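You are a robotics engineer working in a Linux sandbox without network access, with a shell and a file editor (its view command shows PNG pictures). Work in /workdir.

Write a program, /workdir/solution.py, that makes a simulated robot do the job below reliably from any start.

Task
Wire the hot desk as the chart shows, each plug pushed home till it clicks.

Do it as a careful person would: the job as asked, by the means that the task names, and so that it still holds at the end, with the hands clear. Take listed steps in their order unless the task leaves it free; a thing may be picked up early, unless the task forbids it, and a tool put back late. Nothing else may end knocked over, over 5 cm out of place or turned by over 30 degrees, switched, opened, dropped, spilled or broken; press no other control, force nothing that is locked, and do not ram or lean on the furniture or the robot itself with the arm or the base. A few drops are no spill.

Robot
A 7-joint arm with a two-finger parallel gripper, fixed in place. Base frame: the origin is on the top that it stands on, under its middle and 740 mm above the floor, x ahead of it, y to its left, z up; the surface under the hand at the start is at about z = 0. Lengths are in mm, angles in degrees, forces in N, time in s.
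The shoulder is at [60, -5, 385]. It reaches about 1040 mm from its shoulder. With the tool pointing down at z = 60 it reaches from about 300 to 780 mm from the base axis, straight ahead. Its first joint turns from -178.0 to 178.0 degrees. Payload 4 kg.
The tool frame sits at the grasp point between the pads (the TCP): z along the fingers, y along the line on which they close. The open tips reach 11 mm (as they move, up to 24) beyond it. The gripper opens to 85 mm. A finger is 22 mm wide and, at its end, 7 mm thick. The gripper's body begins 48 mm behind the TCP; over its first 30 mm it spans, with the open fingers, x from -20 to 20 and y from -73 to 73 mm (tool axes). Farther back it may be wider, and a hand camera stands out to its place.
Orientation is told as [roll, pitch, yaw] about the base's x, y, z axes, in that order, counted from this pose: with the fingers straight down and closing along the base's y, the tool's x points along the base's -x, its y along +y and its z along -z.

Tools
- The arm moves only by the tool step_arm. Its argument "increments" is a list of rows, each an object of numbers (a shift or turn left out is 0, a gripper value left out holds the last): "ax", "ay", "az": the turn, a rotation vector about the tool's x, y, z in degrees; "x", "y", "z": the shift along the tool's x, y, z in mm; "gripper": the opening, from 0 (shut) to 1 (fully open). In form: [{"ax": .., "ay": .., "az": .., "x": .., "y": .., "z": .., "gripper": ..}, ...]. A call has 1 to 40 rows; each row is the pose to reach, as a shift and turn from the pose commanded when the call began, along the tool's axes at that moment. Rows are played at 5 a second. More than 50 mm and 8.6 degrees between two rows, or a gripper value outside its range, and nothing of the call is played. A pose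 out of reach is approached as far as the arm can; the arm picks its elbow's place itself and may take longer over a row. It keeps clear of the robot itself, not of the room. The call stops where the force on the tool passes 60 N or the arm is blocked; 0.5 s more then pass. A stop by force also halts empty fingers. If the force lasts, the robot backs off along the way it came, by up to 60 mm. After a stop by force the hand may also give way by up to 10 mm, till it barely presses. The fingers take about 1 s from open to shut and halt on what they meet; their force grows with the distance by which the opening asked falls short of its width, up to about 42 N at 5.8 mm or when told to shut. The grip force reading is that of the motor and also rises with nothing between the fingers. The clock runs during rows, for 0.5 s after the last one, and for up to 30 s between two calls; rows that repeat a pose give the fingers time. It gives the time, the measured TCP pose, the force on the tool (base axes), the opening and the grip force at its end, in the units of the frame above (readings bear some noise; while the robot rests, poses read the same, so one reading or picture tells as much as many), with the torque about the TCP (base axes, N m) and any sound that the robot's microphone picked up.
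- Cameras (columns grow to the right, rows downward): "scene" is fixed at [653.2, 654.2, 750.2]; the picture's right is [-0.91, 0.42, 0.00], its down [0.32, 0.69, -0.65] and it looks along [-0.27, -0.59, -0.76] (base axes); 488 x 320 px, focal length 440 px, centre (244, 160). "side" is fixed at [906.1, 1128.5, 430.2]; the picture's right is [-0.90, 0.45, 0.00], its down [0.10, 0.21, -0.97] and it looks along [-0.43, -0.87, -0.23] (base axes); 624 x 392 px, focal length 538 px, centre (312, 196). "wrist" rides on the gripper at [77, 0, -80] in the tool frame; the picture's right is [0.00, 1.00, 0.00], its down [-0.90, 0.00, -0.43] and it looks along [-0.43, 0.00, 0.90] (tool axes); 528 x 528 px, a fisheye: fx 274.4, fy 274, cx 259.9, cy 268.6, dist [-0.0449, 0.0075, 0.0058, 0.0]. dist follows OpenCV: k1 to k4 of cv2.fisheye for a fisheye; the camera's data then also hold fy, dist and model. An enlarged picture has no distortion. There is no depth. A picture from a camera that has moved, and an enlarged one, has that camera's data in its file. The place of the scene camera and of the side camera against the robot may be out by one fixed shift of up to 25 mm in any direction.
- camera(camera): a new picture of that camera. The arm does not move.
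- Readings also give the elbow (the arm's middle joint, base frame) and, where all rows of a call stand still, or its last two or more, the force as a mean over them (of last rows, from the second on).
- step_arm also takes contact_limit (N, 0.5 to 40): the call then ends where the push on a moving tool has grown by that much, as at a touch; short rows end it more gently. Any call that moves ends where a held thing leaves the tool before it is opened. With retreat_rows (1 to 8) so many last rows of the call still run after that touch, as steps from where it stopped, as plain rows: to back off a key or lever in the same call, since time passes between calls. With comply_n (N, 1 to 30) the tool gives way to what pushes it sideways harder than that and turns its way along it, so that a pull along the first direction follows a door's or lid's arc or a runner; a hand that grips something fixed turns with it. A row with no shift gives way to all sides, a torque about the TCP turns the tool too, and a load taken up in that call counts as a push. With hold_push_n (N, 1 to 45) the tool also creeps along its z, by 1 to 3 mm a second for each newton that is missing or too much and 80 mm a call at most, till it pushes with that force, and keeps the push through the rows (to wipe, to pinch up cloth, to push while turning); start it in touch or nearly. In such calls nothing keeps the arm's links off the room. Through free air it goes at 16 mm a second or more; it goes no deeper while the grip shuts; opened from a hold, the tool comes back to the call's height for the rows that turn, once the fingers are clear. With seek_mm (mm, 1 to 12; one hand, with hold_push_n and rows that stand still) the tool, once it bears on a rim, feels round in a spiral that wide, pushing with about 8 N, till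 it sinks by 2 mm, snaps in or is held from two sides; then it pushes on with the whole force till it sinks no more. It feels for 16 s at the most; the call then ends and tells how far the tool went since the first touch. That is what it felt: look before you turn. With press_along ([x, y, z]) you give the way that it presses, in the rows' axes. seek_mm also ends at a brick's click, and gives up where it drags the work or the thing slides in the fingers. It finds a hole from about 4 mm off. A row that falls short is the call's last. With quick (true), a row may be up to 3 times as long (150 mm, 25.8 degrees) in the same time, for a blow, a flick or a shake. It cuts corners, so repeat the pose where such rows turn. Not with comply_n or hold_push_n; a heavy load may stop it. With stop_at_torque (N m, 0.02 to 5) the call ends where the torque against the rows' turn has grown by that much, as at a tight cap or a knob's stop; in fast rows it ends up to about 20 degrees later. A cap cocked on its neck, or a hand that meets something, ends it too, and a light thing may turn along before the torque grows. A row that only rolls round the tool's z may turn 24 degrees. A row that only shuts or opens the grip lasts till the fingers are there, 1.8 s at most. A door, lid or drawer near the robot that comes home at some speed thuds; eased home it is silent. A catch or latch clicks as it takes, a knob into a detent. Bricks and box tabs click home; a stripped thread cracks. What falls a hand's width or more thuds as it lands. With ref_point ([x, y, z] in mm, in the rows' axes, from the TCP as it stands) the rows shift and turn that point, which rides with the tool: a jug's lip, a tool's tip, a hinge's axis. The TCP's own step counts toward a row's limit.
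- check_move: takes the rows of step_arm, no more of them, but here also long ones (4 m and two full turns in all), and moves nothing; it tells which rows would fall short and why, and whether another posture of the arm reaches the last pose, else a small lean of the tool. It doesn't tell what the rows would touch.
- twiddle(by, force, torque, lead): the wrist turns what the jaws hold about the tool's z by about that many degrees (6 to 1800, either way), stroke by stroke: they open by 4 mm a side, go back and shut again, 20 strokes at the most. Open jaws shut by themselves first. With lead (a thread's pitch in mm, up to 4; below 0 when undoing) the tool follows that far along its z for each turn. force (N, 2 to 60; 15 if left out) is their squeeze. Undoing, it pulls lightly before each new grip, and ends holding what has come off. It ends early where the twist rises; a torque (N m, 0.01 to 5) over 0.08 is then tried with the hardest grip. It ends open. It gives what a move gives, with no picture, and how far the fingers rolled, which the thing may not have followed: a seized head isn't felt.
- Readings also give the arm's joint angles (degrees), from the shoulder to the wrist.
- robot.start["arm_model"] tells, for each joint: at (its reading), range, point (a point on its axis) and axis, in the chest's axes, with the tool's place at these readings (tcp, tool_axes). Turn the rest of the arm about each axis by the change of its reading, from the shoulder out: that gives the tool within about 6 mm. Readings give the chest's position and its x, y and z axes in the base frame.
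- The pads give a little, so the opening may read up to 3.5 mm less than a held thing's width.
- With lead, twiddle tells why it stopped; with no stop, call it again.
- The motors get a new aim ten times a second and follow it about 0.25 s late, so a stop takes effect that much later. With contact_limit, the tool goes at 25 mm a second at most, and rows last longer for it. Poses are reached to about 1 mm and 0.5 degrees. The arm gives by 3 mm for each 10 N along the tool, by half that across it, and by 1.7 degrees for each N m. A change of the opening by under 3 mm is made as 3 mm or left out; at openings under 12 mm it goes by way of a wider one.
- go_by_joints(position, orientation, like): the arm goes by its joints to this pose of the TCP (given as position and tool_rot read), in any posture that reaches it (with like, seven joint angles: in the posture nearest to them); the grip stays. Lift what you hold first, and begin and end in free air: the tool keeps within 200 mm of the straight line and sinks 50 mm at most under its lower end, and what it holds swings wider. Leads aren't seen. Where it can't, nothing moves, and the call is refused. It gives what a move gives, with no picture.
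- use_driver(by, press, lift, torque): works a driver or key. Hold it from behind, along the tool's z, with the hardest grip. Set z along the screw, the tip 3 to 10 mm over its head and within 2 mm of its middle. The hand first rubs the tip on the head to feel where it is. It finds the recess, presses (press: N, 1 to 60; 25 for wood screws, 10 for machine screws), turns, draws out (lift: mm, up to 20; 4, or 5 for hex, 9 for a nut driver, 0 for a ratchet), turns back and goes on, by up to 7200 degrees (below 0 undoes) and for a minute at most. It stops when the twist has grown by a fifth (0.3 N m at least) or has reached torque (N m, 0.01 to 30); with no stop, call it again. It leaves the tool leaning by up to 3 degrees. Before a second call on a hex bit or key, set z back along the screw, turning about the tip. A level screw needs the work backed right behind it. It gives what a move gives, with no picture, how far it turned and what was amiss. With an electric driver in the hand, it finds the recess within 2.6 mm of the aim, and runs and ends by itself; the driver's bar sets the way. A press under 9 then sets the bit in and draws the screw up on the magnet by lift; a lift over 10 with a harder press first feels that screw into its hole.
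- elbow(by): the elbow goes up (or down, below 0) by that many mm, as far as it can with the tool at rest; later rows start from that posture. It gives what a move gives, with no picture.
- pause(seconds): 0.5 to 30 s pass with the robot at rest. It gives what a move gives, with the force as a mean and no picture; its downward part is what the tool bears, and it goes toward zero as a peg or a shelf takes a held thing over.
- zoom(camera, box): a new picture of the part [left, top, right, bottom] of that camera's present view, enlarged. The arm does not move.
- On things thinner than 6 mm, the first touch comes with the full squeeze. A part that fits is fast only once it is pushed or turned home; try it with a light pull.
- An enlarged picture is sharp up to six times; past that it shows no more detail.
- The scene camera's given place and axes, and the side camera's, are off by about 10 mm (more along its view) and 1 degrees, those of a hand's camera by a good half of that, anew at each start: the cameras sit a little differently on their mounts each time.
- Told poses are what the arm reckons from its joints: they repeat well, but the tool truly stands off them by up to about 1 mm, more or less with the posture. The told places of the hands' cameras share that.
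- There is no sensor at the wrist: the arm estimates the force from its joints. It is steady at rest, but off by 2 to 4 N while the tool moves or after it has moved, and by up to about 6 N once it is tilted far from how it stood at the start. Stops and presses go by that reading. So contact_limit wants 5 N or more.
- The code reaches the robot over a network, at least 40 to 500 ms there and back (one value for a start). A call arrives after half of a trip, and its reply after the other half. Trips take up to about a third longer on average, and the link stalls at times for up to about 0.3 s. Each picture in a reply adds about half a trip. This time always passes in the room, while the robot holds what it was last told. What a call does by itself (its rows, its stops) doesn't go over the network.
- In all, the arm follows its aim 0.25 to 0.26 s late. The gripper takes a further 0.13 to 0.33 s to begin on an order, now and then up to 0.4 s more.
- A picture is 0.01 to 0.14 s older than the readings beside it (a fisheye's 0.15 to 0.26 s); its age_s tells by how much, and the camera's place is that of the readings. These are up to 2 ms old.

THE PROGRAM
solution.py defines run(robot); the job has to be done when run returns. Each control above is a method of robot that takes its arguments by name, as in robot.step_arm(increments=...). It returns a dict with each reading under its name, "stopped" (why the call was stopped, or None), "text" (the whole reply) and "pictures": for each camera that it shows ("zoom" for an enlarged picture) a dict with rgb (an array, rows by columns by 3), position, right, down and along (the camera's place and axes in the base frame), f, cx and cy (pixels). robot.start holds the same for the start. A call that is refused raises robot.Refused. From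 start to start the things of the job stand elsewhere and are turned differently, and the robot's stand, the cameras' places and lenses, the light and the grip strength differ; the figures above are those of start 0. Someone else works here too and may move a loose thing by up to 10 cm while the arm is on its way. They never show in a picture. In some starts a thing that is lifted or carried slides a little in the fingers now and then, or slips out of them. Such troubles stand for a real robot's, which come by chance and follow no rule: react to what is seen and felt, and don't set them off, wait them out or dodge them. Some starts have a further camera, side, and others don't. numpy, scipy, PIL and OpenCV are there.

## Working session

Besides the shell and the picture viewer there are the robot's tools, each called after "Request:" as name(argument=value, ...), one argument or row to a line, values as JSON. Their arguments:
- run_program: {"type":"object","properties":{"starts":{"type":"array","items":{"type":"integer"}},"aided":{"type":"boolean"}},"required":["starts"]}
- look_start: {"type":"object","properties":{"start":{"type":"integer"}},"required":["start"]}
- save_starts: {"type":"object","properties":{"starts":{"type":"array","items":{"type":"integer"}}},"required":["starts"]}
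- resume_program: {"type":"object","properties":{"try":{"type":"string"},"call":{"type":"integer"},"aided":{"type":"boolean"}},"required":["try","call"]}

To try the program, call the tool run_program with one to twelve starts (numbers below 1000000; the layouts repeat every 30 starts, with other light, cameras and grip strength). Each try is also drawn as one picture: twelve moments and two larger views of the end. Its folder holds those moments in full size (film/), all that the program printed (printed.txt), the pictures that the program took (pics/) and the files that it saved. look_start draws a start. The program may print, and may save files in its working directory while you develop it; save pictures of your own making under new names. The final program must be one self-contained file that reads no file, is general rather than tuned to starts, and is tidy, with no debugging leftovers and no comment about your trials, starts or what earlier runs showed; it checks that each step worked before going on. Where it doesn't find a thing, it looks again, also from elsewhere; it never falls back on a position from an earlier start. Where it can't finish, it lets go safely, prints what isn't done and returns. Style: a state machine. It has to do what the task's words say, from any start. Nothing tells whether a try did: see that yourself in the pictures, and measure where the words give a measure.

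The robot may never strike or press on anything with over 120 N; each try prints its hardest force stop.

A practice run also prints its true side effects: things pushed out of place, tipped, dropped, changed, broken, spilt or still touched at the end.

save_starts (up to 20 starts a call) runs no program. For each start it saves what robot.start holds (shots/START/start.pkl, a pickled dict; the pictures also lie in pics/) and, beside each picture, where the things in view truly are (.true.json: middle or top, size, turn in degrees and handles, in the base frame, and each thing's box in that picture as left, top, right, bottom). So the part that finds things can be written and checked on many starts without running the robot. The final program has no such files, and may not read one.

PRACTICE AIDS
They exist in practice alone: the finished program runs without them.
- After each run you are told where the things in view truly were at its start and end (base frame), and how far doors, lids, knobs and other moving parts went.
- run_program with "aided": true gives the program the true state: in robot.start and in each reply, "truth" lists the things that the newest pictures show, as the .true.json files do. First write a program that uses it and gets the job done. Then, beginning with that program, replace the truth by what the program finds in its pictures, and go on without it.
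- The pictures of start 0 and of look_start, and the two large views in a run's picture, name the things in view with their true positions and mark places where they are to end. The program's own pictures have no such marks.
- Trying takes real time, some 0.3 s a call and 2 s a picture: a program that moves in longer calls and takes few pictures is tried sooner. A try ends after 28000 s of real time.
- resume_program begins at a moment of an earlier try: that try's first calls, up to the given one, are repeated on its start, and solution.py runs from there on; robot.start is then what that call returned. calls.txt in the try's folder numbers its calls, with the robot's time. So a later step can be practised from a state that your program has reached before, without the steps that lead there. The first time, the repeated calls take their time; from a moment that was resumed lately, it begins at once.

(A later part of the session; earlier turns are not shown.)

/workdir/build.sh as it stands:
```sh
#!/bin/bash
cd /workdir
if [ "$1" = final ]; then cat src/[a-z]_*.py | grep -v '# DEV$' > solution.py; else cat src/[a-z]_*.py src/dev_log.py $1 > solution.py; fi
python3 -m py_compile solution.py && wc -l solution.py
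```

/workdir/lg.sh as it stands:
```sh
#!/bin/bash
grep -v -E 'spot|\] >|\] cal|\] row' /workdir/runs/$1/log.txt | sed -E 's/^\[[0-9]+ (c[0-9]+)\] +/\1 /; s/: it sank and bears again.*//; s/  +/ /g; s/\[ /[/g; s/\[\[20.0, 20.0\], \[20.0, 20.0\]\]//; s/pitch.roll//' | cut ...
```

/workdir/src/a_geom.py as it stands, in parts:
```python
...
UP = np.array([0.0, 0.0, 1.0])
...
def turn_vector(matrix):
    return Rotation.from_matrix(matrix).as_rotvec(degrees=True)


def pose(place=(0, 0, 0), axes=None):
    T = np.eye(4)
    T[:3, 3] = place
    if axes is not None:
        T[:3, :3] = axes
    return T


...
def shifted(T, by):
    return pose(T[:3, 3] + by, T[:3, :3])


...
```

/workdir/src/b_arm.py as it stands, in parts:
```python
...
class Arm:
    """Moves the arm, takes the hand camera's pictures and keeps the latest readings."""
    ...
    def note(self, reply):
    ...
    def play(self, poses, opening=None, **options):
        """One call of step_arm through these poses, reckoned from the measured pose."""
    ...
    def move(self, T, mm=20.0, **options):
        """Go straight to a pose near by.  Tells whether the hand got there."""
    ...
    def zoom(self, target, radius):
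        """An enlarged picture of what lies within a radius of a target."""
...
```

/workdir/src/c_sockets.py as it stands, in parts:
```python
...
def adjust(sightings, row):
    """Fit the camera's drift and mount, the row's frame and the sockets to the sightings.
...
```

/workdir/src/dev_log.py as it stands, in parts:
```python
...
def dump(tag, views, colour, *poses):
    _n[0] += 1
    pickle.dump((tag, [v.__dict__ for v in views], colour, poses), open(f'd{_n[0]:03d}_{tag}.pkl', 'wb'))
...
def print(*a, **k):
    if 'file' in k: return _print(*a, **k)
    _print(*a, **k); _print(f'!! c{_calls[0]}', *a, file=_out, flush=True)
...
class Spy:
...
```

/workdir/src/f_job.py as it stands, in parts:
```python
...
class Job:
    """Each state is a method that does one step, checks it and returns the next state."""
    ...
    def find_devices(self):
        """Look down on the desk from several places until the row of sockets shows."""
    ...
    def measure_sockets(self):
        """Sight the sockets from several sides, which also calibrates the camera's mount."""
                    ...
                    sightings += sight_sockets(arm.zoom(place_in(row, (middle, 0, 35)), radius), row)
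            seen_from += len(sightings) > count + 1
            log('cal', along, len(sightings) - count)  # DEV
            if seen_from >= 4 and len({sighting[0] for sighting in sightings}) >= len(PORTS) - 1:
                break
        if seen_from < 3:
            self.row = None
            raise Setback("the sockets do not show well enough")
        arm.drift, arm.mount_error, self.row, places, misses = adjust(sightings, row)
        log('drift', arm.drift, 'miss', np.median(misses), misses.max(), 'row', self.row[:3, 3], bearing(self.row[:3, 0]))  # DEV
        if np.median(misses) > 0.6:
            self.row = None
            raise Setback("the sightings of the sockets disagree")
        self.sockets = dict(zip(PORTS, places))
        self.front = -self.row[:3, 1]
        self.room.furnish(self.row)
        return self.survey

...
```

```bash
cd /workdir && ./lg.sh 017_start0 140 | grep -v -E "last look"
```

```text
c26 drift [-0.14 1.04 0.57] miss 0.13670803067523624 0.20266519762371932 row [706.72 233.38 -0.93] -134.94821400056756
c31 no plan False yellow [648. -58.] 15
c31 no plan False yellow [262. -154.] -165
c42 inspect black 0.74 [597.51 253.24 4.96]  [-1.13 -3.64] 
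c42 plan black ('dock POWER', True) tool z [-0.81 -0.06 -0.59] [35. 75. 38. 119. -140. 83. 153.]
c54 hold 12.1 0.66 0.4 TRUE [-0.4 -0.6 1.1] tilt 90 exp 89
c65 hold 12.1 0.79 0.9 TRUE [-0.1 -0.2 0.9] tilt 2 exp 0
c67 seek dock POWER 4.3 [-0.89 -1.63] it sank and bears again, or is held from two sides; the commanded pose is now the measured one
c68 push 0 9.3 ['snap'] [-7.7 -1.52 17.44]
c77 no plan False black [376. -52.] -7
c77 no plan False yellow [648. -56.] 15
c77 no plan True black [376. -52.] -7
c77 drag 0 0 0
c84 touch 11.90003655408109 [-0.8 -1.6 1.2]
c85 dragged -0.19996344591890747 [0.1 -2.1 0.6] None
c93 no plan False yellow [648. -56.] 15
c93 no plan False yellow [262. -152.] -165
c106 inspect yellow 0.89 [207.75 -185.54 6.21]  [0.26 -0.89] 
c106 plan yellow (None, False) tool z [0.73 0.39 -0.57] [13. 73. -9. 137. -102. -52. -38.]
c121 hold 14.9 0.5 1.1 TRUE [0.1 -0.5 0.9] tilt 90 exp 90
c133 no plan False black [380. -72.] -15
c144 inspect yellow 0.78 [227.74 -97.39 7.64]  [0.03 0.52] [[2.5, 20.0], [20.0, 20.0]]
c144 plan yellow ('panel PHONE', False) tool z [0.82 0.07 -0.57] [-9. 75. -38. 116. 57. 80. 149.]
c156 hold 14.9 0.66 0.1 TRUE [-0.7 0.4 -0.6] tilt 90 exp 90
c168 hold 14.9 0.52 0.1 TRUE [-0.2 0.5 -0.6] tilt 1 exp 0
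c170 seek panel PHONE 6.6 [-0.36 0.44] it sank and bears again, or is held from two sides; the commanded pose is now the measured one
c176 inspect yellow 1.0 [460.71 -15.08 58.07]  [-88.13 1.12] 
c176 plan yellow ('phone LINE', True) tool z [0.52 0.02 -0.86] [13. 56. -0. 85. 18. 67. 20.]
c189 hold 13.3 0.76 -0.3 TRUE [0.3 1.1 0.9] tilt 3 exp 2
c194 hold 12.7 0.8 -0.7 TRUE [-0.4 1.3 -0. ] tilt 4 exp 0
c196 seek phone LINE 6.5 [0.65 0.42] it sank and bears again, or is held from two sides; the commanded pose is now the measured one
c197 push 0 7.8 [] [-2.07 1.15 20.32]
c198 push 0 10.2 [] [-1.31 0.84 21.93]
c199 push 3 11.5 ['snap'] [-1.78 2.95 22.76]
c221 inspect yellow 0.84 [452.31 115.4 9.22]  [-12.23 -2.42] 
c221 plan yellow ('panel PHONE', True) tool z [-0.53 -0.43 -0.73] [-10. 58. 11. 117. 102. -53. -5.]
c233 hold 14.9 0.66 0.4 TRUE [0.2 0.1 0.3] tilt 78 exp 78
c241 hold 14.9 0.66 0.8 TRUE [0.5 -0.4 0.2] tilt 1 exp 0
c243 seek panel PHONE 6.4 [-0.22 -0.45] it sank and bears again, or is held from two sides; the commanded pose is now the measured one
c244 push 0 12.0 ['snap'] [-3.98 0.7 17.85]
c267 inspect white 0.87 [542.09 288.57 5.11]  [0.12 2.17] 
c267 plan white ('light USB', True) tool z [-0.79 0.24 -0.57] [56. 75. 27. 132. -1. -76. -33.]
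c279 hold 16.1 0.67 0.4 TRUE [0. 1. -0.7] tilt 90 exp 90
c290 hold 16.1 0.54 -0.1 TRUE [-0.1 -0.5 -0.2] tilt 1 exp 0
c292 seek light USB 3.0 [0.45 1.42] it sank and bears again, or is held from two sides; the commanded pose is now the measured one
c293 push 0 4.1 [] [-8.3 -3.59 18.85]
c294 push 0 7.8 ['snap'] [-8.16 -0.88 20.87]
c315 inspect white 0.82 [421.16 137.57 6.98]  [-9.72 1.49] [[2.5, 20.0], [20.0, 20.0]]
c315 plan white ('dock USB', True) tool z [0.52 -0.49 -0.7 ] [0. 76. -31. 62. 16. 91. 154.]
c328 hold 16.1 0.48 0.4 TRUE [-0.5 -0.8 -1.4] tilt 90 exp 80
c336 hold 16.1 0.46 0.2 TRUE [-0.1 -0.6 -1.8] tilt 11 exp 0
c338 seek dock USB 3.3 [-0.49 0.58] it sank and bears again, or is held from two sides; the commanded pose is now the measured one
c339 push 0 9.3 ['snap'] [-6.17 1.03 17.32]
c348 no plan False blue [304. -84.] -52
c356 inspect blue 0.7 [432.87 79.18 12.39]  [-22.03 4.77] [[2.5, 20.0], [20.0, 20.0]]
c356 plan blue ('panel DATA', True) tool z [0.35 -0.42 -0.84] [-11. 66. -33. 81. 21. 73. 150.]
c372 hold 15.2 0.62 -0.0 TRUE [-0.8 -1. 0.2] tilt 70 exp 68
c381 hold 15.2 0.65 -0.1 TRUE [-0.3 -0.2 0.6] tilt 2 exp 0
c383 seek panel DATA 7.1 [-0.43 -0.56] it sank and bears again, or is held from two sides; the commanded pose is now the measured one
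c384 push 0 12.7 ['snap'] [-5.44 0.68 17.91]
c393 no plan False black [384. -70.] -15
c404 inspect blue 0.75 [549.05 294.11 6.01]  [0.48 -2.24] 
c404 plan blue ('dock DATA', True) tool z [-0.5 -0.65 -0.57] [1. 71. -0. 85. -69. 61. 152.]
c419 hold 14.9 0.64 0.5 TRUE [0.3 -0.1 1.1] tilt 90 exp 90
c429 hold 14.9 0.65 0.9 TRUE [0.4 -0.1 0.9] tilt 0 exp 0
c431 seek dock DATA 6.7 [-0.67 -0.51] it sank and bears again, or is held from two sides; the commanded pose is now the measured one
c432 push 0 12.2 ['snap'] [-7.77 -1.22 17.52]
c442 no plan False black [384. -72.] -15
c454 inspect black 0.64 [385.16 13.13 5.94]  [0.24 3.19] [[2.5, 20.0], [2.5, 20.0]]
c454 plan black (None, False) tool z [0.82 0.12 -0.55] [18. 73. -15. 78. -147. -88. -14.]
!! c465 take: the fingers did not close on the black plug alone
c483 no plan False black [384. -68.] -15
c492 inspect black 0.75 [388.12 6.51 5.22]  [-1.14 5.63] [[2.5, 20.0], [2.5, 20.0]]
c492 plan black (None, False) tool z [0.81 0.16 -0.57] [21. 71. -10. 81. -149. -84. -11.]
!! c501 take: the fingers did not close on the black plug alone
c519 no plan False black [386. -64.] -7
c528 inspect black 0.75 [389.05 3.3 5.02]  [-2. 5.72] [[2.5, 20.0], [2.5, 20.0]]
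c528 plan black (None, False) tool z [0.79 0.17 -0.58] [21. 71. -10. 83. -148. -82. -11.]
c542 hold 12.7 0.74 0.5 TRUE [-1.3 -1.7 2.3] tilt 90 exp 90
c568 inspect black 0.79 [396.77 86.57 5.64]  [-1.52 6.26] [[2.5, 20.0], [2.5, 20.0]]
c568 plan black ('panel POWER', True) tool z [0.65 -0.47 -0.6 ] [-2. 82. -35. 59. 24. 101. 158.]
c587 hold 12.1 0.68 0.0 TRUE [-1.4 0.1 0.7] tilt 90 exp 88
c596 hold 12.1 0.79 0.2 TRUE [-0.8 -0.2 0.5] tilt 2 exp 0
c598 seek panel POWER 5.2 [-0.17 1.64] 
c599 push 0 5.9 [] [-2.66 -3.56 21.57]
c600 push 0 5.9 [] [-3.22 -3.06 22.89]
c601 push 3 6.4 [] [-2.8 -3.23 22.91]
c602 push -3 6.9 [] [-2.01 -4.63 22.66]
c603 push -3 7.0 [] [-2.42 -3.91 22.03]
c604 push -3 7.0 [] [-0.3 -4.45 22.68]
c605 push 3 7.4 [] [-1.32 -4.22 23.12]
c606 push 3 7.7 [] [-4.62 -2.45 23.47]
c607 push 3 7.7 [] [-5.4 -0.61 23.01]
c608 push 3 7.8 [] [-6.28 -0.06 23.67]
c609 push 3 7.8 [] [-8.35 -1.45 24.13]
c610 push -3 8.2 [] [-5.56 -1.57 21.55]
c611 push -3 8.4 [] [-6.01 -1.97 22.94]
c612 push -3 8.6 [] [-4.66 -1.39 22.4 ]
c613 push -3 8.9 [] [-4.79 -2.29 22.34]
c614 push -3 8.8 [] [-4.96 1.27 22.38]
c615 push -3 8.7 [] [-3.62 -1.18 22.69]
c616 push 3 8.6 [] [-7.55 -0.06 22.85]
c617 push 3 9.5 [] [-8.01 0.11 24.61]
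c618 push 3 9.0 [] [-10.01 1.26 22.97]
!! c618 push_home: the black plug does not click into panel POWER
c648 inspect black 0.65 [402.61 113.1 6.22]  [-0.43 2.91] [[2.5, 20.0], [2.5, 20.0]]
c648 plan black ('panel POWER', True) tool z [0.57 -0.58 -0.58] [-1. 82. -30. 56. 14. 100. 156.]
c664 hold 12.1 0.68 0.3 TRUE [-0.8 -0.2 -0.6] tilt 90 exp 90
c673 hold 12.1 0.74 0.3 TRUE [-0.4 0.1 -0.4] tilt 1 exp 0
c675 seek panel POWER 4.5 [0.08 2.27] 
c676 push 0 9.2 ['snap'] [-6.68 -0.02 18.71]
!! c680 All plugs are home.
```

View /workdir/runs/017_start0/film.png

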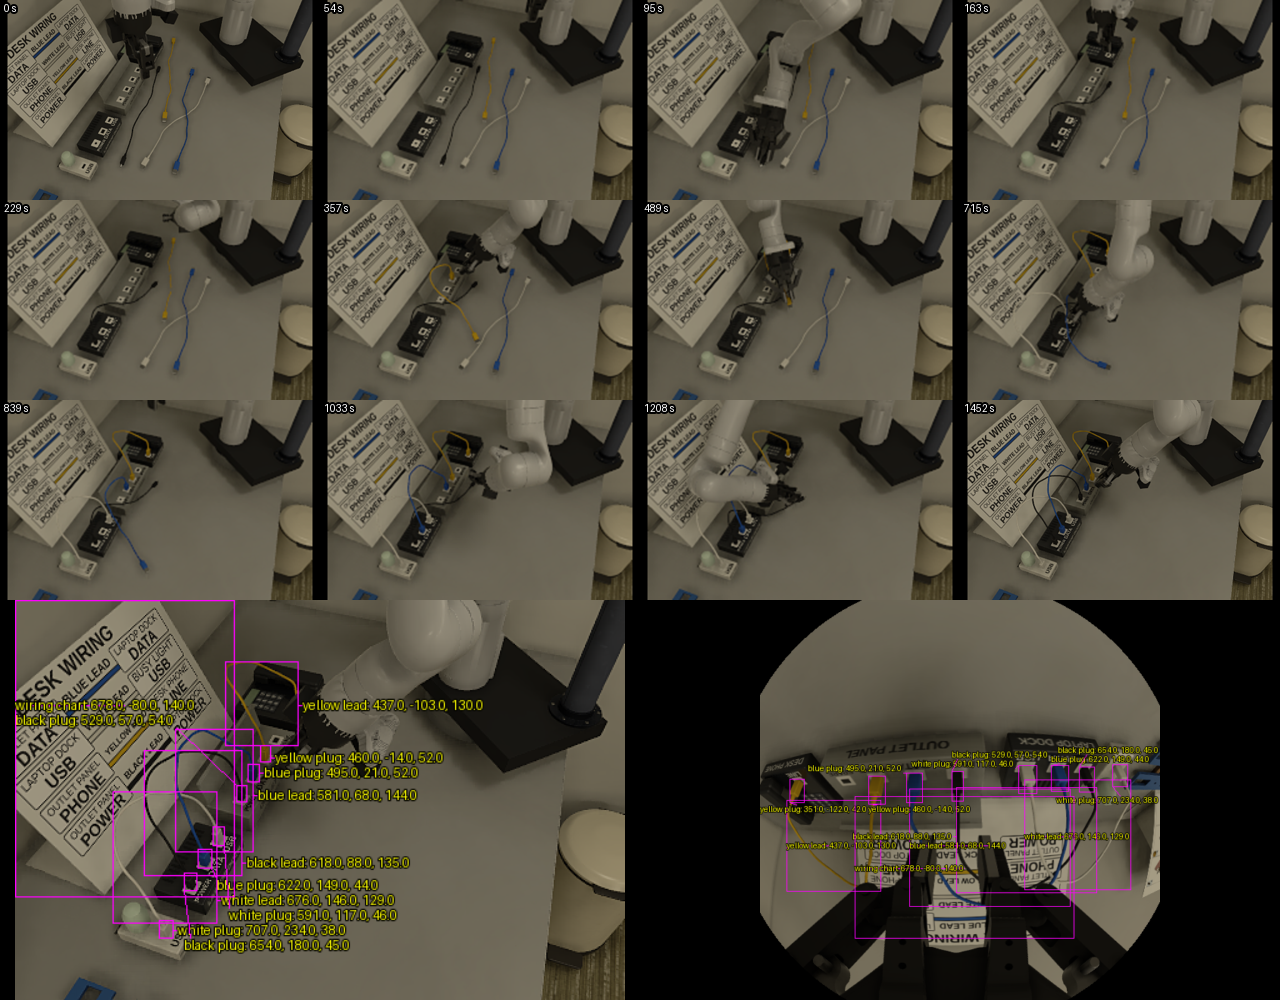

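```bash
cd /workdir && sed -i 's/s\/: it sank and bears again.\*\/\//s\/:? it sank and bears again.*\/ ok\//' lg.sh; ./lg.sh 017_start21 120 | grep -v -E "last look|push -?3" | head -100
```

```text
c24 drift [0.88 -0.26 0.46] miss 0.04518142885752699 0.10579995290754834 row [285.26 384.8 0.55] -0.022872482367744567
c41 inspect yellow 0.83 [863.78 285.6 6.42]  [-0.36 2.87] [[2.5, 20.0], [20.0, 20.0]]
c41 plan yellow ('panel SPARE', False) tool z [0.82 -0. -0.58] [19. 76. -20. 69. 125. 38. -128.]
c57 hold 14.7 0.72 0.3 TRUE [0.5 -1.1 -0.3] tilt 90 exp 90
c68 hold 14.7 0.8 0.2 TRUE [-0.1 0.6 0.1] tilt 3 exp 0
c70 seek panel SPARE 8.2 [-1.18 1.59] ok
c76 inspect yellow 1.0 [683.92 384.13 57.69]  [-86.67 1.56] 
c76 plan yellow ('phone LINE', True) tool z [0.66 0.04 -0.75] [41. 59. -6. 89. -85. -30. -130.]
c90 hold 12.9 0.77 -0.0 TRUE [0.2 0.3 0.1] tilt 3 exp 3
c98 hold 13.3 0.81 -0.2 TRUE [-0.2 0.5 -0. ] tilt 1 exp 0
c100 seek phone LINE 7.8 [-0.19 -0.18] ok
c101 push 0 13.8 ['snap'] [-10.1 -4.24 16.94]
c106 heard thud go_by_joints
c110 no plan False yellow [608. -266.] -98
c123 inspect white 1.0 [241.06 324.62 5.13]  [-0.26 -0.46] 
c123 plan white ('light USB', True) tool z [-0.71 0.21 -0.67] [17. 67. -21. 93. -17. 57. 146.]
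c136 hold 16.1 0.81 0.2 TRUE [-0.3 -0.4 0.1] tilt 90 exp 90
c145 hold 16.1 0.75 0.4 TRUE [0.6 -0.1 -0.4] tilt 1 exp 0
c147 seek light USB 3.9 [-1.13 3.26] 
c148 push 0 4.6 [] [1.99 -7.03 20.36]
c149 push 0 4.7 [] [1.37 -5.89 23. ]
c159 no plan False yellow [610. -266.] -98
c170 inspect white 0.95 [553.88 254.68 3.93]  [-0.24 0.77] [[13.5, 20.0], [20.0, 20.0]]
c170 plan white ('dock USB', True) tool z [0.6 -0.55 -0.58] [61. 71. 5. 85. 61. 59. -150.]
c185 hold 16.1 0.6 0.6 TRUE [0.4 -0.2 1.1] tilt 90 exp 90
c195 hold 16.1 0.69 0.1 TRUE [0.2 0.7 0.8] tilt 1 exp 0
c197 seek dock USB 2.6 [-0.35 -0.98] ok
c201 hold 16.1 0.71 0.4 TRUE [-0.4 0.6 1. ] tilt 1 exp 0
c203 seek dock USB 4.4 [-0.47 -1.16] ok
c204 push 0 9.9 ['snap'] [-5.44 -4.9 17.66]
c213 no plan False yellow [608. -268.] -98
c213 no plan False black [38. -60.] -135
c213 no plan False black [398. -78.] -22
c213 no plan True yellow [608. -268.] -98
!! c213 drag: the yellow plug is out of the fingers' reach
c222 no plan False black [398. -78.] -22
c222 no plan False black [38. -60.] -135
c234 inspect blue 0.89 [761.54 232.39 6.76]  [0.05 1.42] [[2.5, 20.0], [20.0, 20.0]]
c234 plan blue ('panel DATA', True) tool z [0.82 0. -0.57] [16. 70. -20. 96. 141. 52. -150.]
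c250 hold 14.7 0.65 -0.1 TRUE [0.8 -0.5 0.1] tilt 90 exp 90
c261 hold 14.7 0.65 0.2 TRUE [0.2 0.8 -1.2] tilt 0 exp 0
c263 seek panel DATA 8.7 [-0.72 3.31] 
c264 push 0 11.8 [] [-1.38 -1.92 18.88]
c265 push 0 16.6 ['snap'] [-0.94 -0.73 21.44]
c284 inspect blue 0.94 [374.59 195.71 6.17]  [-0.16 -1.16] 
c284 plan blue ('dock DATA', True) tool z [-0.37 -0.73 -0.58] [55. 81. 25. 57. -5. 96. -154.]
c298 hold 15.0 0.74 -0.1 TRUE [-0.1 0. 0.6] tilt 90 exp 90
c308 hold 14.7 0.8 -0.3 TRUE [-0.5 0.5 0.1] tilt 1 exp 0
c310 seek dock DATA 8.7 [-1.08 0.07] ok
c311 push 0 14.1 ['snap'] [-3.59 -5.24 18.06]
c323 no plan False black [412. -80.] -15
c335 inspect black 0.86 [312.64 320.53 10.18]  [-15.95 -3.69] [[20.0, 2.5], [20.0, 2.5]]
c335 plan black ('dock POWER', True) tool z [-0.59 -0.21 -0.78] [51. 69. 21. 70. 150. -85. -2.]
c347 hold 11.9 0.78 0.2 TRUE [-0.4 -0.5 -0.7] tilt 75 exp 74
c357 hold 11.9 0.76 0.2 TRUE [0.2 0.8 -0.9] tilt 1 exp 0
c359 seek dock POWER 6.5 [-1.28 -1.45] 
c360 push 0 8.4 [] [-3.12 -5.2 20.37]
c361 push 0 8.5 [] [-3.62 -4.7 22.92]
!! c379 push_home: the black plug does not click into dock POWER
c410 inspect black 0.94 [711.1 314.7 5.4]  [-0.31 0.86] [[2.5, 20.0], [2.5, 20.0]]
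c410 plan black ('panel POWER', True) tool z [0.75 0.32 -0.58] [7. 72. -30. 104. -15. -50. 37.]
c426 hold 11.9 0.92 -0.4 TRUE [-0.9 -0.8 0.7] tilt 90 exp 90
c437 hold 11.9 0.72 1.7 TRUE [1.4 0.8 -0.3] tilt 2 exp 0
c439 seek panel POWER 7.1 [-0.58 1.87] 
c440 push 0 13.4 ['snap'] [-3.78 -4.17 18.08]
c465 inspect black 0.7 [303.11 250.55 10. ]  [-1.64 -4.44] 
c465 plan black ('dock POWER', True) tool z [-0.13 -0.63 -0.76] [71. 66. 22. 82. -5. 72. -153.]
c479 hold 11.9 0.8 0.1 TRUE [0.3 0. -3.4] tilt 89 exp 88
c490 hold 11.9 0.78 -0.1 TRUE [0.3 1. -4.1] tilt 1 exp 0
c492 seek dock POWER 7.1 [-0.44 8.32] 
c493 push 0 12.7 [] [-1.77 -2.04 18.49]
c494 push 0 13.4 [] [-1.73 -4.09 22.8 ]
!! c512 push_home: the black plug does not click into dock POWER
c544 inspect black 0.82 [403.49 260.14 6.47]  [0.42 -6.5 ] [[20.0, 2.5], [20.0, 2.5]]
c544 plan black ('dock POWER', True) tool z [-0.81 0.13 -0.57] [20. 83. 5. 47. 153. -103. -20.]
c560 hold 11.9 0.68 0.6 TRUE [-0.4 -0.4 -0.4] tilt 89 exp 90
c569 hold 11.9 0.71 0.4 TRUE [0.3 0.7 -0.4] tilt 1 exp 0
c571 seek dock POWER 6.9 [-1.59 3.72] 
c572 push 0 7.8 [] [-0.98 -3.12 21.16]
c573 push 0 8.4 [] [-1.04 -4.34 22.82]
!! c591 push_home: the black plug does not click into dock POWER
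c623 inspect black 0.77 [387.19 299.26 6.09]  [-0.58 -1.54] [[16.5, 20.0], [20.0, 20.0]]
c623 plan black ('dock POWER', True) tool z [-0.34 0.74 -0.58] [16. 68. 15. 102. 107. -71. -7.]
c638 hold 11.9 0.68 -0.1 TRUE [-1.1 -0.5 0.1] tilt 90 exp 89
c650 hold 11.9 0.71 -0.0 TRUE [-0.5 0.6 0.1] tilt 1 exp 0
c652 seek dock POWER 6.0 [-1.33 0.54] 
c653 push 0 11.1 ['snap'] [-2.99 -6.28 19.09]
c663 no plan False yellow [608. -268.] -98
c663 no plan True yellow [608. -268.] -98
!! c663 drag: the yellow plug is out of the fingers' reach
c679 no plan False yellow [608. -268.] -98
c679 no plan True yellow [608. -268.] -98
!! c679 drag: the yellow plug is out of the fingers' reach
c695 no plan False yellow [608. -268.] -98
c695 no plan True yellow [608. -268.] -98
!! c695 drag: the yellow plug is out of the fingers' reach
c711 no plan False yellow [608. -268.] -98
c711 no plan True yellow [608. -268.] -98
!! c711 drag: the yellow plug is out of the fingers' reach
!! c711 Not done: yellow lead at panel PHONE
```

```bash
cd /workdir && ./lg.sh 017_start3 120 | grep -v -E "last look|push -?3|hold" | head -100
```

```text
c26 drift [0.22 -1.22 0.43] miss 0.26636718623555683 0.6269404321474294 row [707.13 230.6 2.37] -135.37923795569998
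c31 no plan False yellow [590. -62.] 15
c43 inspect yellow 0.84 [476.92 194.71 5.99]  [-0.34 3.69] 
c43 plan yellow ('panel PHONE', False) tool z [-0.8 -0.14 -0.58] [11. 75. 22. 136. 53. -89. 10.]
c69 seek panel PHONE 7.8 [-2.85 -0. ] ok
c75 inspect yellow 1.0 [458.66 -12.58 59.7 ]  [-87.67 1.39] 
c75 plan yellow ('phone LINE', True) tool z [0.52 0.03 -0.85] [14. 56. 0. 85. 18. 67. 19.]
c95 seek phone LINE 7.6 [-2.96 -1.11] ok
c96 push 0 13.4 ['snap'] [-0.9 1.94 18.22]
c106 no plan False yellow [578. -50.] 15
c106 no plan False black [92. -56.] -180
c115 inspect white 0.79 [173.76 28.7 6.79]  [-0.02 -1.87] 
c115 plan white ('dock USB', True) tool z [0.82 0.05 -0.57] [17. 72. -30. 113. 35. 67. 151.]
c142 seek dock USB 2.1 [-1.83 1.77] ok
c148 seek dock USB 4.5 [-1.55 4.77] 
c149 push 0 5.6 [] [-4.05 -3.02 21.46]
c150 push 0 5.7 [] [-4.47 -2.92 22.94]
c175 inspect white 0.35 [433.08 308.84 4.02]  [-2.59 -4.9 ] 
!! c175 inspect: the white plug does not show clearly
c190 no plan False yellow [580. -50.] 15
c190 no plan False black [92. -56.] -180
c200 inspect blue 0.87 [204.86 -21.67 8.6 ]  [-0.11 0.18] 
c200 plan blue ('panel DATA', True) tool z [0.82 0.04 -0.58] [4. 73. -34. 113. 45. 73. 149.]
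c224 seek panel DATA 8.0 [-0.88 0.41] ok
c225 push 0 13.8 ['snap'] [-5.99 0.74 18.54]
c246 inspect blue 0.84 [469.42 267.13 6.51]  [-0.54 3.63] [[6.5, 20.0], [20.0, 20.0]]
c246 plan blue ('dock DATA', True) tool z [-0.81 -0.07 -0.58] [39. 80. 30. 140. 29. -100. -11.]
c278 seek dock DATA 7.5 [-0.61 1.71] 
c279 push 0 14.3 ['snap'] [1.45 6.63 18.16]
c284 heard thud go_by_joints
c312 inspect white 0.89 [479.04 111.19 6.53]  [0.06 -2.14] 
c312 plan white ('light USB', True) tool z [0.61 0.55 -0.57] [37. 75. -10. 70. -137. -87. 19.]
c336 seek light USB 2.5 [-0.9 3.75] ok
c342 seek light USB 4.7 [-0.42 3.28] 
c343 push 0 10.0 ['snap'] [-4.91 -5.94 19.1 ]
c352 no plan False yellow [582. -48.] 15
c352 no plan False black [92. -56.] -180
c364 inspect black 0.9 [301.57 -52.56 8.53]  [-1.35 2.33] [[2.5, 20.0], [2.5, 20.0]]
c364 plan black ('panel POWER', True) tool z [0.62 -0.38 -0.69] [-24. 72. -41. 96. 41. 82. 154.]
c389 seek panel POWER 6.2 [0.44 3.25] 
c390 push 0 11.7 ['snap'] [-1.36 1.88 19.29]
c400 no plan False black [50. -36.] 158
c400 no plan True black [50. -36.] 158
c400 drag 4 25 30
c411 touch 15.09326081588473 [-0.9 0.3 2.4]
c412 dragged 4.837414451661939 [2. -2.3 6.3] None
c431 no plan False yellow [214. -54.] -158
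c445 inspect yellow 0.87 [519.4 120.22 11.95]  [-14.24 -20.15] [[10.5, 3.5], [20.0, 20.0]]
c445 plan yellow ('panel PHONE', True) tool z [-0.69 0.04 -0.72] [1. 60. 11. 136. 44. -62. 35.]
c471 seek panel PHONE 6.4 [-0.66 -0.81] ok
c472 push 0 13.4 ['snap'] [-4.66 2.81 16.94]
c493 inspect black 0.81 [535.35 176.88 6.26]  [-0.57 0.59] 
c493 plan black ('dock POWER', True) tool z [-0.81 0.02 -0.58] [4. 70. 9. 134. 40. -78. 10.]
c522 seek dock POWER 5.1 [-1.69 2.12] 
c523 push 0 10.3 ['snap'] [-2.59 -9.47 19.24]
!! c527 All plugs are home.
```

```bash
cd /workdir && sed -n '352,364p;486,495p' runs/017_start21/calls.txt | cut -c1-330; head -3 runs/017_start21/calls.txt | cut -c1-200; ./lg.sh 017_start21 120 | sed -n '/c359/,/c379/p;/c147/,/c159/p'
```

```text
352 747.8 s go_by_joints
353 749.7 s go_by_joints
354 751.5 s go_by_joints
355 754.8 s step_arm
356 756.2 s pause
357 756.5 s zoom
358 758.6 s step_arm
359 776.2 s step_arm
360 778.6 s step_arm
361 781.0 s step_arm
362 783.4 s step_arm
363 785.8 s step_arm
364 788.2 s step_arm
486 1059.7 s go_by_joints
487 1061.6 s go_by_joints
488 1064.8 s step_arm
489 1066.2 s pause
490 1066.5 s zoom
491 1068.6 s step_arm
492 1086.0 s step_arm
493 1088.5 s step_arm
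494 1090.9 s step_arm
495 1093.3 s step_arm
1 1.7 s step_arm
2 6.1 s go_by_joints
3 8.8 s go_by_joints
c147 seek light USB 3.9 [-1.13 3.26] 
c148 push 0 4.6 [] [1.99 -7.03 20.36]
c149 push 0 4.7 [] [1.37 -5.89 23. ]
c150 push 3 12.3 ['snap'] [1.32 -4.02 20.04]
c159 no plan False yellow [610. -266.] -98
c359 seek dock POWER 6.5 [-1.28 -1.45] 
c360 push 0 8.4 [] [-3.12 -5.2 20.37]
c361 push 0 8.5 [] [-3.62 -4.7 22.92]
c362 push 3 9.5 [] [-3.38 -6.34 23.08]
c363 push -3 9.6 [] [-4.06 -3.39 22.62]
c364 push -3 9.8 [] [-3.32 -3.94 21.26]
c365 push -3 10.5 [] [-4.62 -4.85 22.58]
c366 push 3 12.2 [] [-4.04 -5.78 23.63]
c367 push 3 13.1 [] [-4.72 -7.35 23.73]
c368 push 3 14.2 [] [-4.05 -7.77 23.61]
c369 push 3 14.7 [] [-4.51 -7.43 23.62]
c370 push 3 15.1 [] [-4.94 -7.68 23.76]
c371 push -3 15.3 [] [-3.18 -5.55 22.71]
c372 push -3 14.7 [] [-2.56 -6.14 22.63]
c373 push -3 13.6 [] [-2.07 -6.56 22.61]
c374 push -3 12.7 [] [-2.18 -7.1 22.18]
c375 push -3 11.5 [] [-3.76 -7.12 22.67]
c376 push -3 10.4 [] [-2.33 -7.47 22.37]
c377 push 3 11.6 [] [-3.46 -7.18 23.99]
c378 push 3 12.7 [] [-2.91 -6.9 23.68]
c379 push 3 13.6 [] [-3.13 -6.9 23.38]
```

```bash
cd /workdir && cat > src/dev_x.py <<'E'
def run(robot):
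    arm=Arm.__new__(Arm); arm.robot=robot; arm.sounds=[]; arm.note(robot.start); T0=arm.pose.copy()
    front=np.array([0,-1.,0]); side=np.array([1.,0,0]); F0=arm.force.copy(); M0=np.array(robot.start['ft_torque'])
    def show(tag,r,pic=False):
        t=[(x['centre'],x.get('tilt'),x['yaw']) for x in robot.zoom(camera='wrist',box=[200,200,330,330]).get('truth',[]) if x['name']=='black plug' and x['centre'][2]>25] if pic else ''
        print(tag,(arm.pose[:3,3]-T0[:3,3]).round(1),turn_vector(T0[:3,:3].T@arm.pose[:3,:3]).round(1),'F',(arm.force-F0).round(1),'M',((np.array(r['ft_torque'])-M0)@arm.pose[:3,:3]).round(2),arm.sounds,str(arm.stopped)[:30],t)
    print(F0,M0); show('start',robot.start,True)
    def push(T,f,n=8,**k): return arm.play([T]*n,hold_push_n=f,press_along=(-arm.pose[2,:3]).tolist(),**k)
    for a,b in ((0,0),(0,1.5),(0,-1.5),(0,3),(0,-3),(1.5,0),(-1.5,0),(-2.5,0),(0,0)):
        S=shifted(T0,a*side+b*front-12*UP)
        arm.move(shifted(S,3*UP)); arm.move(S)
        show(f'push {a} {b}',push(arm.pose,7,10),True)
        arm.move(shifted(arm.pose,12*UP))
    arm.move(S); push(arm.pose,7,10)
    for f in (12,17,23,23): show(f'push {f}',push(arm.pose,f),True)
E
./build.sh src/dev_x.py
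```

```text
1686 solution.py
```

Request:
resume_program(
  try="017_start21",
  call=356,
  aided=true,
)

```text
start 21: the program ran to its end; ended at 835 s after 56 calls; force stops 0; side effects: black lead a is still touched; picture: runs/018_start21/film.png
truly, at the start (base frame, mm): blue lead middle [567.0, 210.0, 3.0]; blue plug middle [366.0, 188.0, 7.0], turned 96.0 degrees; blue plug middle [768.0, 232.0, 7.0], turned -84.0 degrees; white lead middle [434.0, 268.0, 3.0]; white plug middle [242.0, 324.0, 5.0], turned 74.0 degrees; white plug middle [626.0, 212.0, 6.0], turned -107.0 degrees; yellow lead middle [663.0, 290.0, 3.0]; yellow plug middle [461.0, 304.0, 8.0], turned 85.0 degrees; yellow plug middle [866.0, 286.0, 7.0], turned -90.0 degrees; black lead middle [566.0, 295.0, 3.0]; black plug middle [368.0, 267.0, 7.0], turned 102.0 degrees; black plug middle [765.0, 318.0, 6.0], turned -83.0 degrees
truly, at the end (base frame, mm): blue lead middle [489.0, 420.0, 139.0]; blue plug middle [405.0, 385.0, 44.0], turned -179.0 degrees; blue plug middle [585.0, 384.0, 52.0], turned 180.0 degrees; white lead middle [374.0, 434.0, 118.0]; white plug middle [285.0, 385.0, 38.0], turned 179.0 degrees; white plug middle [450.0, 385.0, 46.0], turned -179.0 degrees; yellow lead middle [871.0, 287.0, 50.0]; yellow plug middle [895.0, 117.0, 8.0], turned -43.0 degrees; yellow plug middle [787.0, 384.0, 42.0], turned 180.0 degrees; black lead middle [489.0, 364.0, 65.0]; black plug middle [360.0, 385.0, 45.0], turned -179.0 degrees; black plug middle [655.0, 299.0, 6.0], turned -136.0 degrees; wiring chart middle [460.0, 568.0, 140.0], turned 0.0 degrees; thumb nut middle [135.0, 265.0, 7.0], turned 180.0 degrees; axle plate middle [95.0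, 350.0, 14.0], turned 90.0 degrees; plate rest middle [95.0, 395.0, 5.0], turned 0.0 degrees
[ 1.18 -0.55 -0.95] [0.14 0.08 0.3 ]
start [0. 0. 0.] [0. 0. 0.] F [0. 0. 0.] M [0. 0. 0.] [] None [([361.0, 386.0, 69.0], 1, -180.0)]
push 0 0 [ -0.4  -0.3 -18. ] [-0.1 -0.4  0. ] F [-1.4 -1.   6.2] M [-0.09 -0.17 -0.07] [] None [([360.0, 386.0, 51.0], 2, -180.0)]
push 0 1.5 [ -0.3  -0.7 -18.4] [-0.1 -0.4  0. ] F [-2.7 -0.1  6.1] M [ 0.13 -0.24  0.13] [] None [([360.0, 385.0, 51.0], 1, -180.0)]
push 0 -1.5 [ -0.2   1.8 -14.8] [-0.1 -0.4  0. ] F [-4.8 -1.1  7.2] M [ 0.34 -0.14  0.16] [] None [([360.0, 388.0, 54.0], 1, -180.0)]
push 0 3 [ -0.4  -0.9 -18.5] [-0.2 -0.7 -0.1] F [-1.7  0.4  5.5] M [ 0.   -0.41 -0.  ] [] None [([360.0, 385.0, 51.0], 1, -179.0)]
push 0 -3 [  0.5   2.7 -14.8] [-0.  -0.6 -0.2] F [-3.2 -2.1  7.3] M [ 0.25 -0.54  0.  ] [] None [([361.0, 389.0, 55.0], 1, -180.0)]
push 1.5 0 [  0.1  -0.5 -17.4] [-0.5 -0.2 -0.1] F [-3.8 -2.3  6.4] M [-0.11 -0.22  0.13] [] None [([361.0, 385.0, 52.0], 2, -179.0)]
push -1.5 0 [ -0.4   0.3 -17.5] [-0.1 -0.3  0. ] F [-1.6 -2.   6.1] M [-0.06 -0.1   0.07] [] None [([360.0, 386.0, 52.0], 3, -180.0)]
push -2.5 0 [ -1.    0.7 -17.7] [ 0.2 -0.4  0. ] F [ 0.6 -0.8  6.1] M [ 0.04 -0.17  0.05] [] None [([360.0, 386.0, 52.0], 3, 180.0)]
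push 0 0 [ -0.7  -0.8 -17.6] [-0.1 -0.5  0. ] F [-3.1 -1.4  6.3] M [ 0.03 -0.18  0.06] [] None [([360.0, 385.0, 52.0], 1, -180.0)]
push 12 [ -0.7   0.2 -20.2] [-0.2 -0.6 -0.1] F [-4.  -3.5 11.4] M [ 0.   -0.11  0.09] [] None [([360.0, 386.0, 50.0], 3, -180.0)]
push 17 [ -0.4   0.7 -20.8] [-0.2 -0.9 -0.1] F [-4.5 -4.5 17.1] M [-0.06 -0.23  0.  ] [] None [([360.0, 386.0, 49.0], 4, -180.0)]
push 23 [ -0.4   0.3 -26.9] [-0.1 -1.2 -0.2] F [-4.8 -6.4 20.7] M [-0.12 -0.57  0.02] ['snap'] None [([360.0, 386.0, 45.0], 2, -179.0)]
push 23 [ -0.4   0.3 -27.1] [-0.1 -1.2 -0.2] F [-5.3 -7.2 23.6] M [-0.15 -0.54  0.04] ['snap'] None [([360.0, 385.0, 45.0], 2, -179.0)]
```

```bash
cd /workdir && grep -E "cal|row" runs/017_start3/log.txt | head; python3 - <<'E'
p='src/f_job.py'; s=open(p).read()
s=s.replace("        arm.drift, arm.mount_error, self.row, places, misses = adjust(sightings, row)\n","        pickle.dump((sightings, row), open('sight.pkl', 'wb'))  # DEV\n        arm.drift, arm.mount_error, self.row, places, misses = adjust(sightings, row)\n")
open(p,'w').write(s)
E
cat > src/dev_x.py <<'E'
def run(robot):
    job=Job(Spy(robot)); job.find_devices(); job.measure_sockets()
E
./build.sh src/dev_x.py; ls runs/017_start0/d*_inspect.pkl | tr '\n' ' '
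```

```text
[2 c6] row 0.7259498 [700.11 233.59   0.  ] -134.50000000000003 [39.3 12.8 27.4 88.3 -9.6 76.1 41.2]
[2 c11] cal 150 7
[2 c17] cal 380 5
[2 c21] cal 380 4
[3 c26] cal 150 5
[3 c26] drift [ 0.22 -1.22  0.43] miss 0.26636718623555683 0.6269404321474294 row [707.13 230.6    2.37] -135.37923795569998
1674 solution.py
runs/017_start0/d001_inspect.pkl runs/017_start0/d005_inspect.pkl runs/017_start0/d008_inspect.pkl runs/017_start0/d012_inspect.pkl runs/017_start0/d016_inspect.pkl runs/017_start0/d020_inspect.pkl runs/017_start0/d024_inspect.pkl runs/017_start0/d028_inspect.pkl runs/017_start0/d032_inspect.pkl runs/017_start0/d036_inspect.pkl runs/017_start0/d038_inspect.pkl runs/017_start0/d040_inspect.pkl runs/017_start0/d043_inspect.pkl runs/017_start0/d047_inspect.pkl 
```

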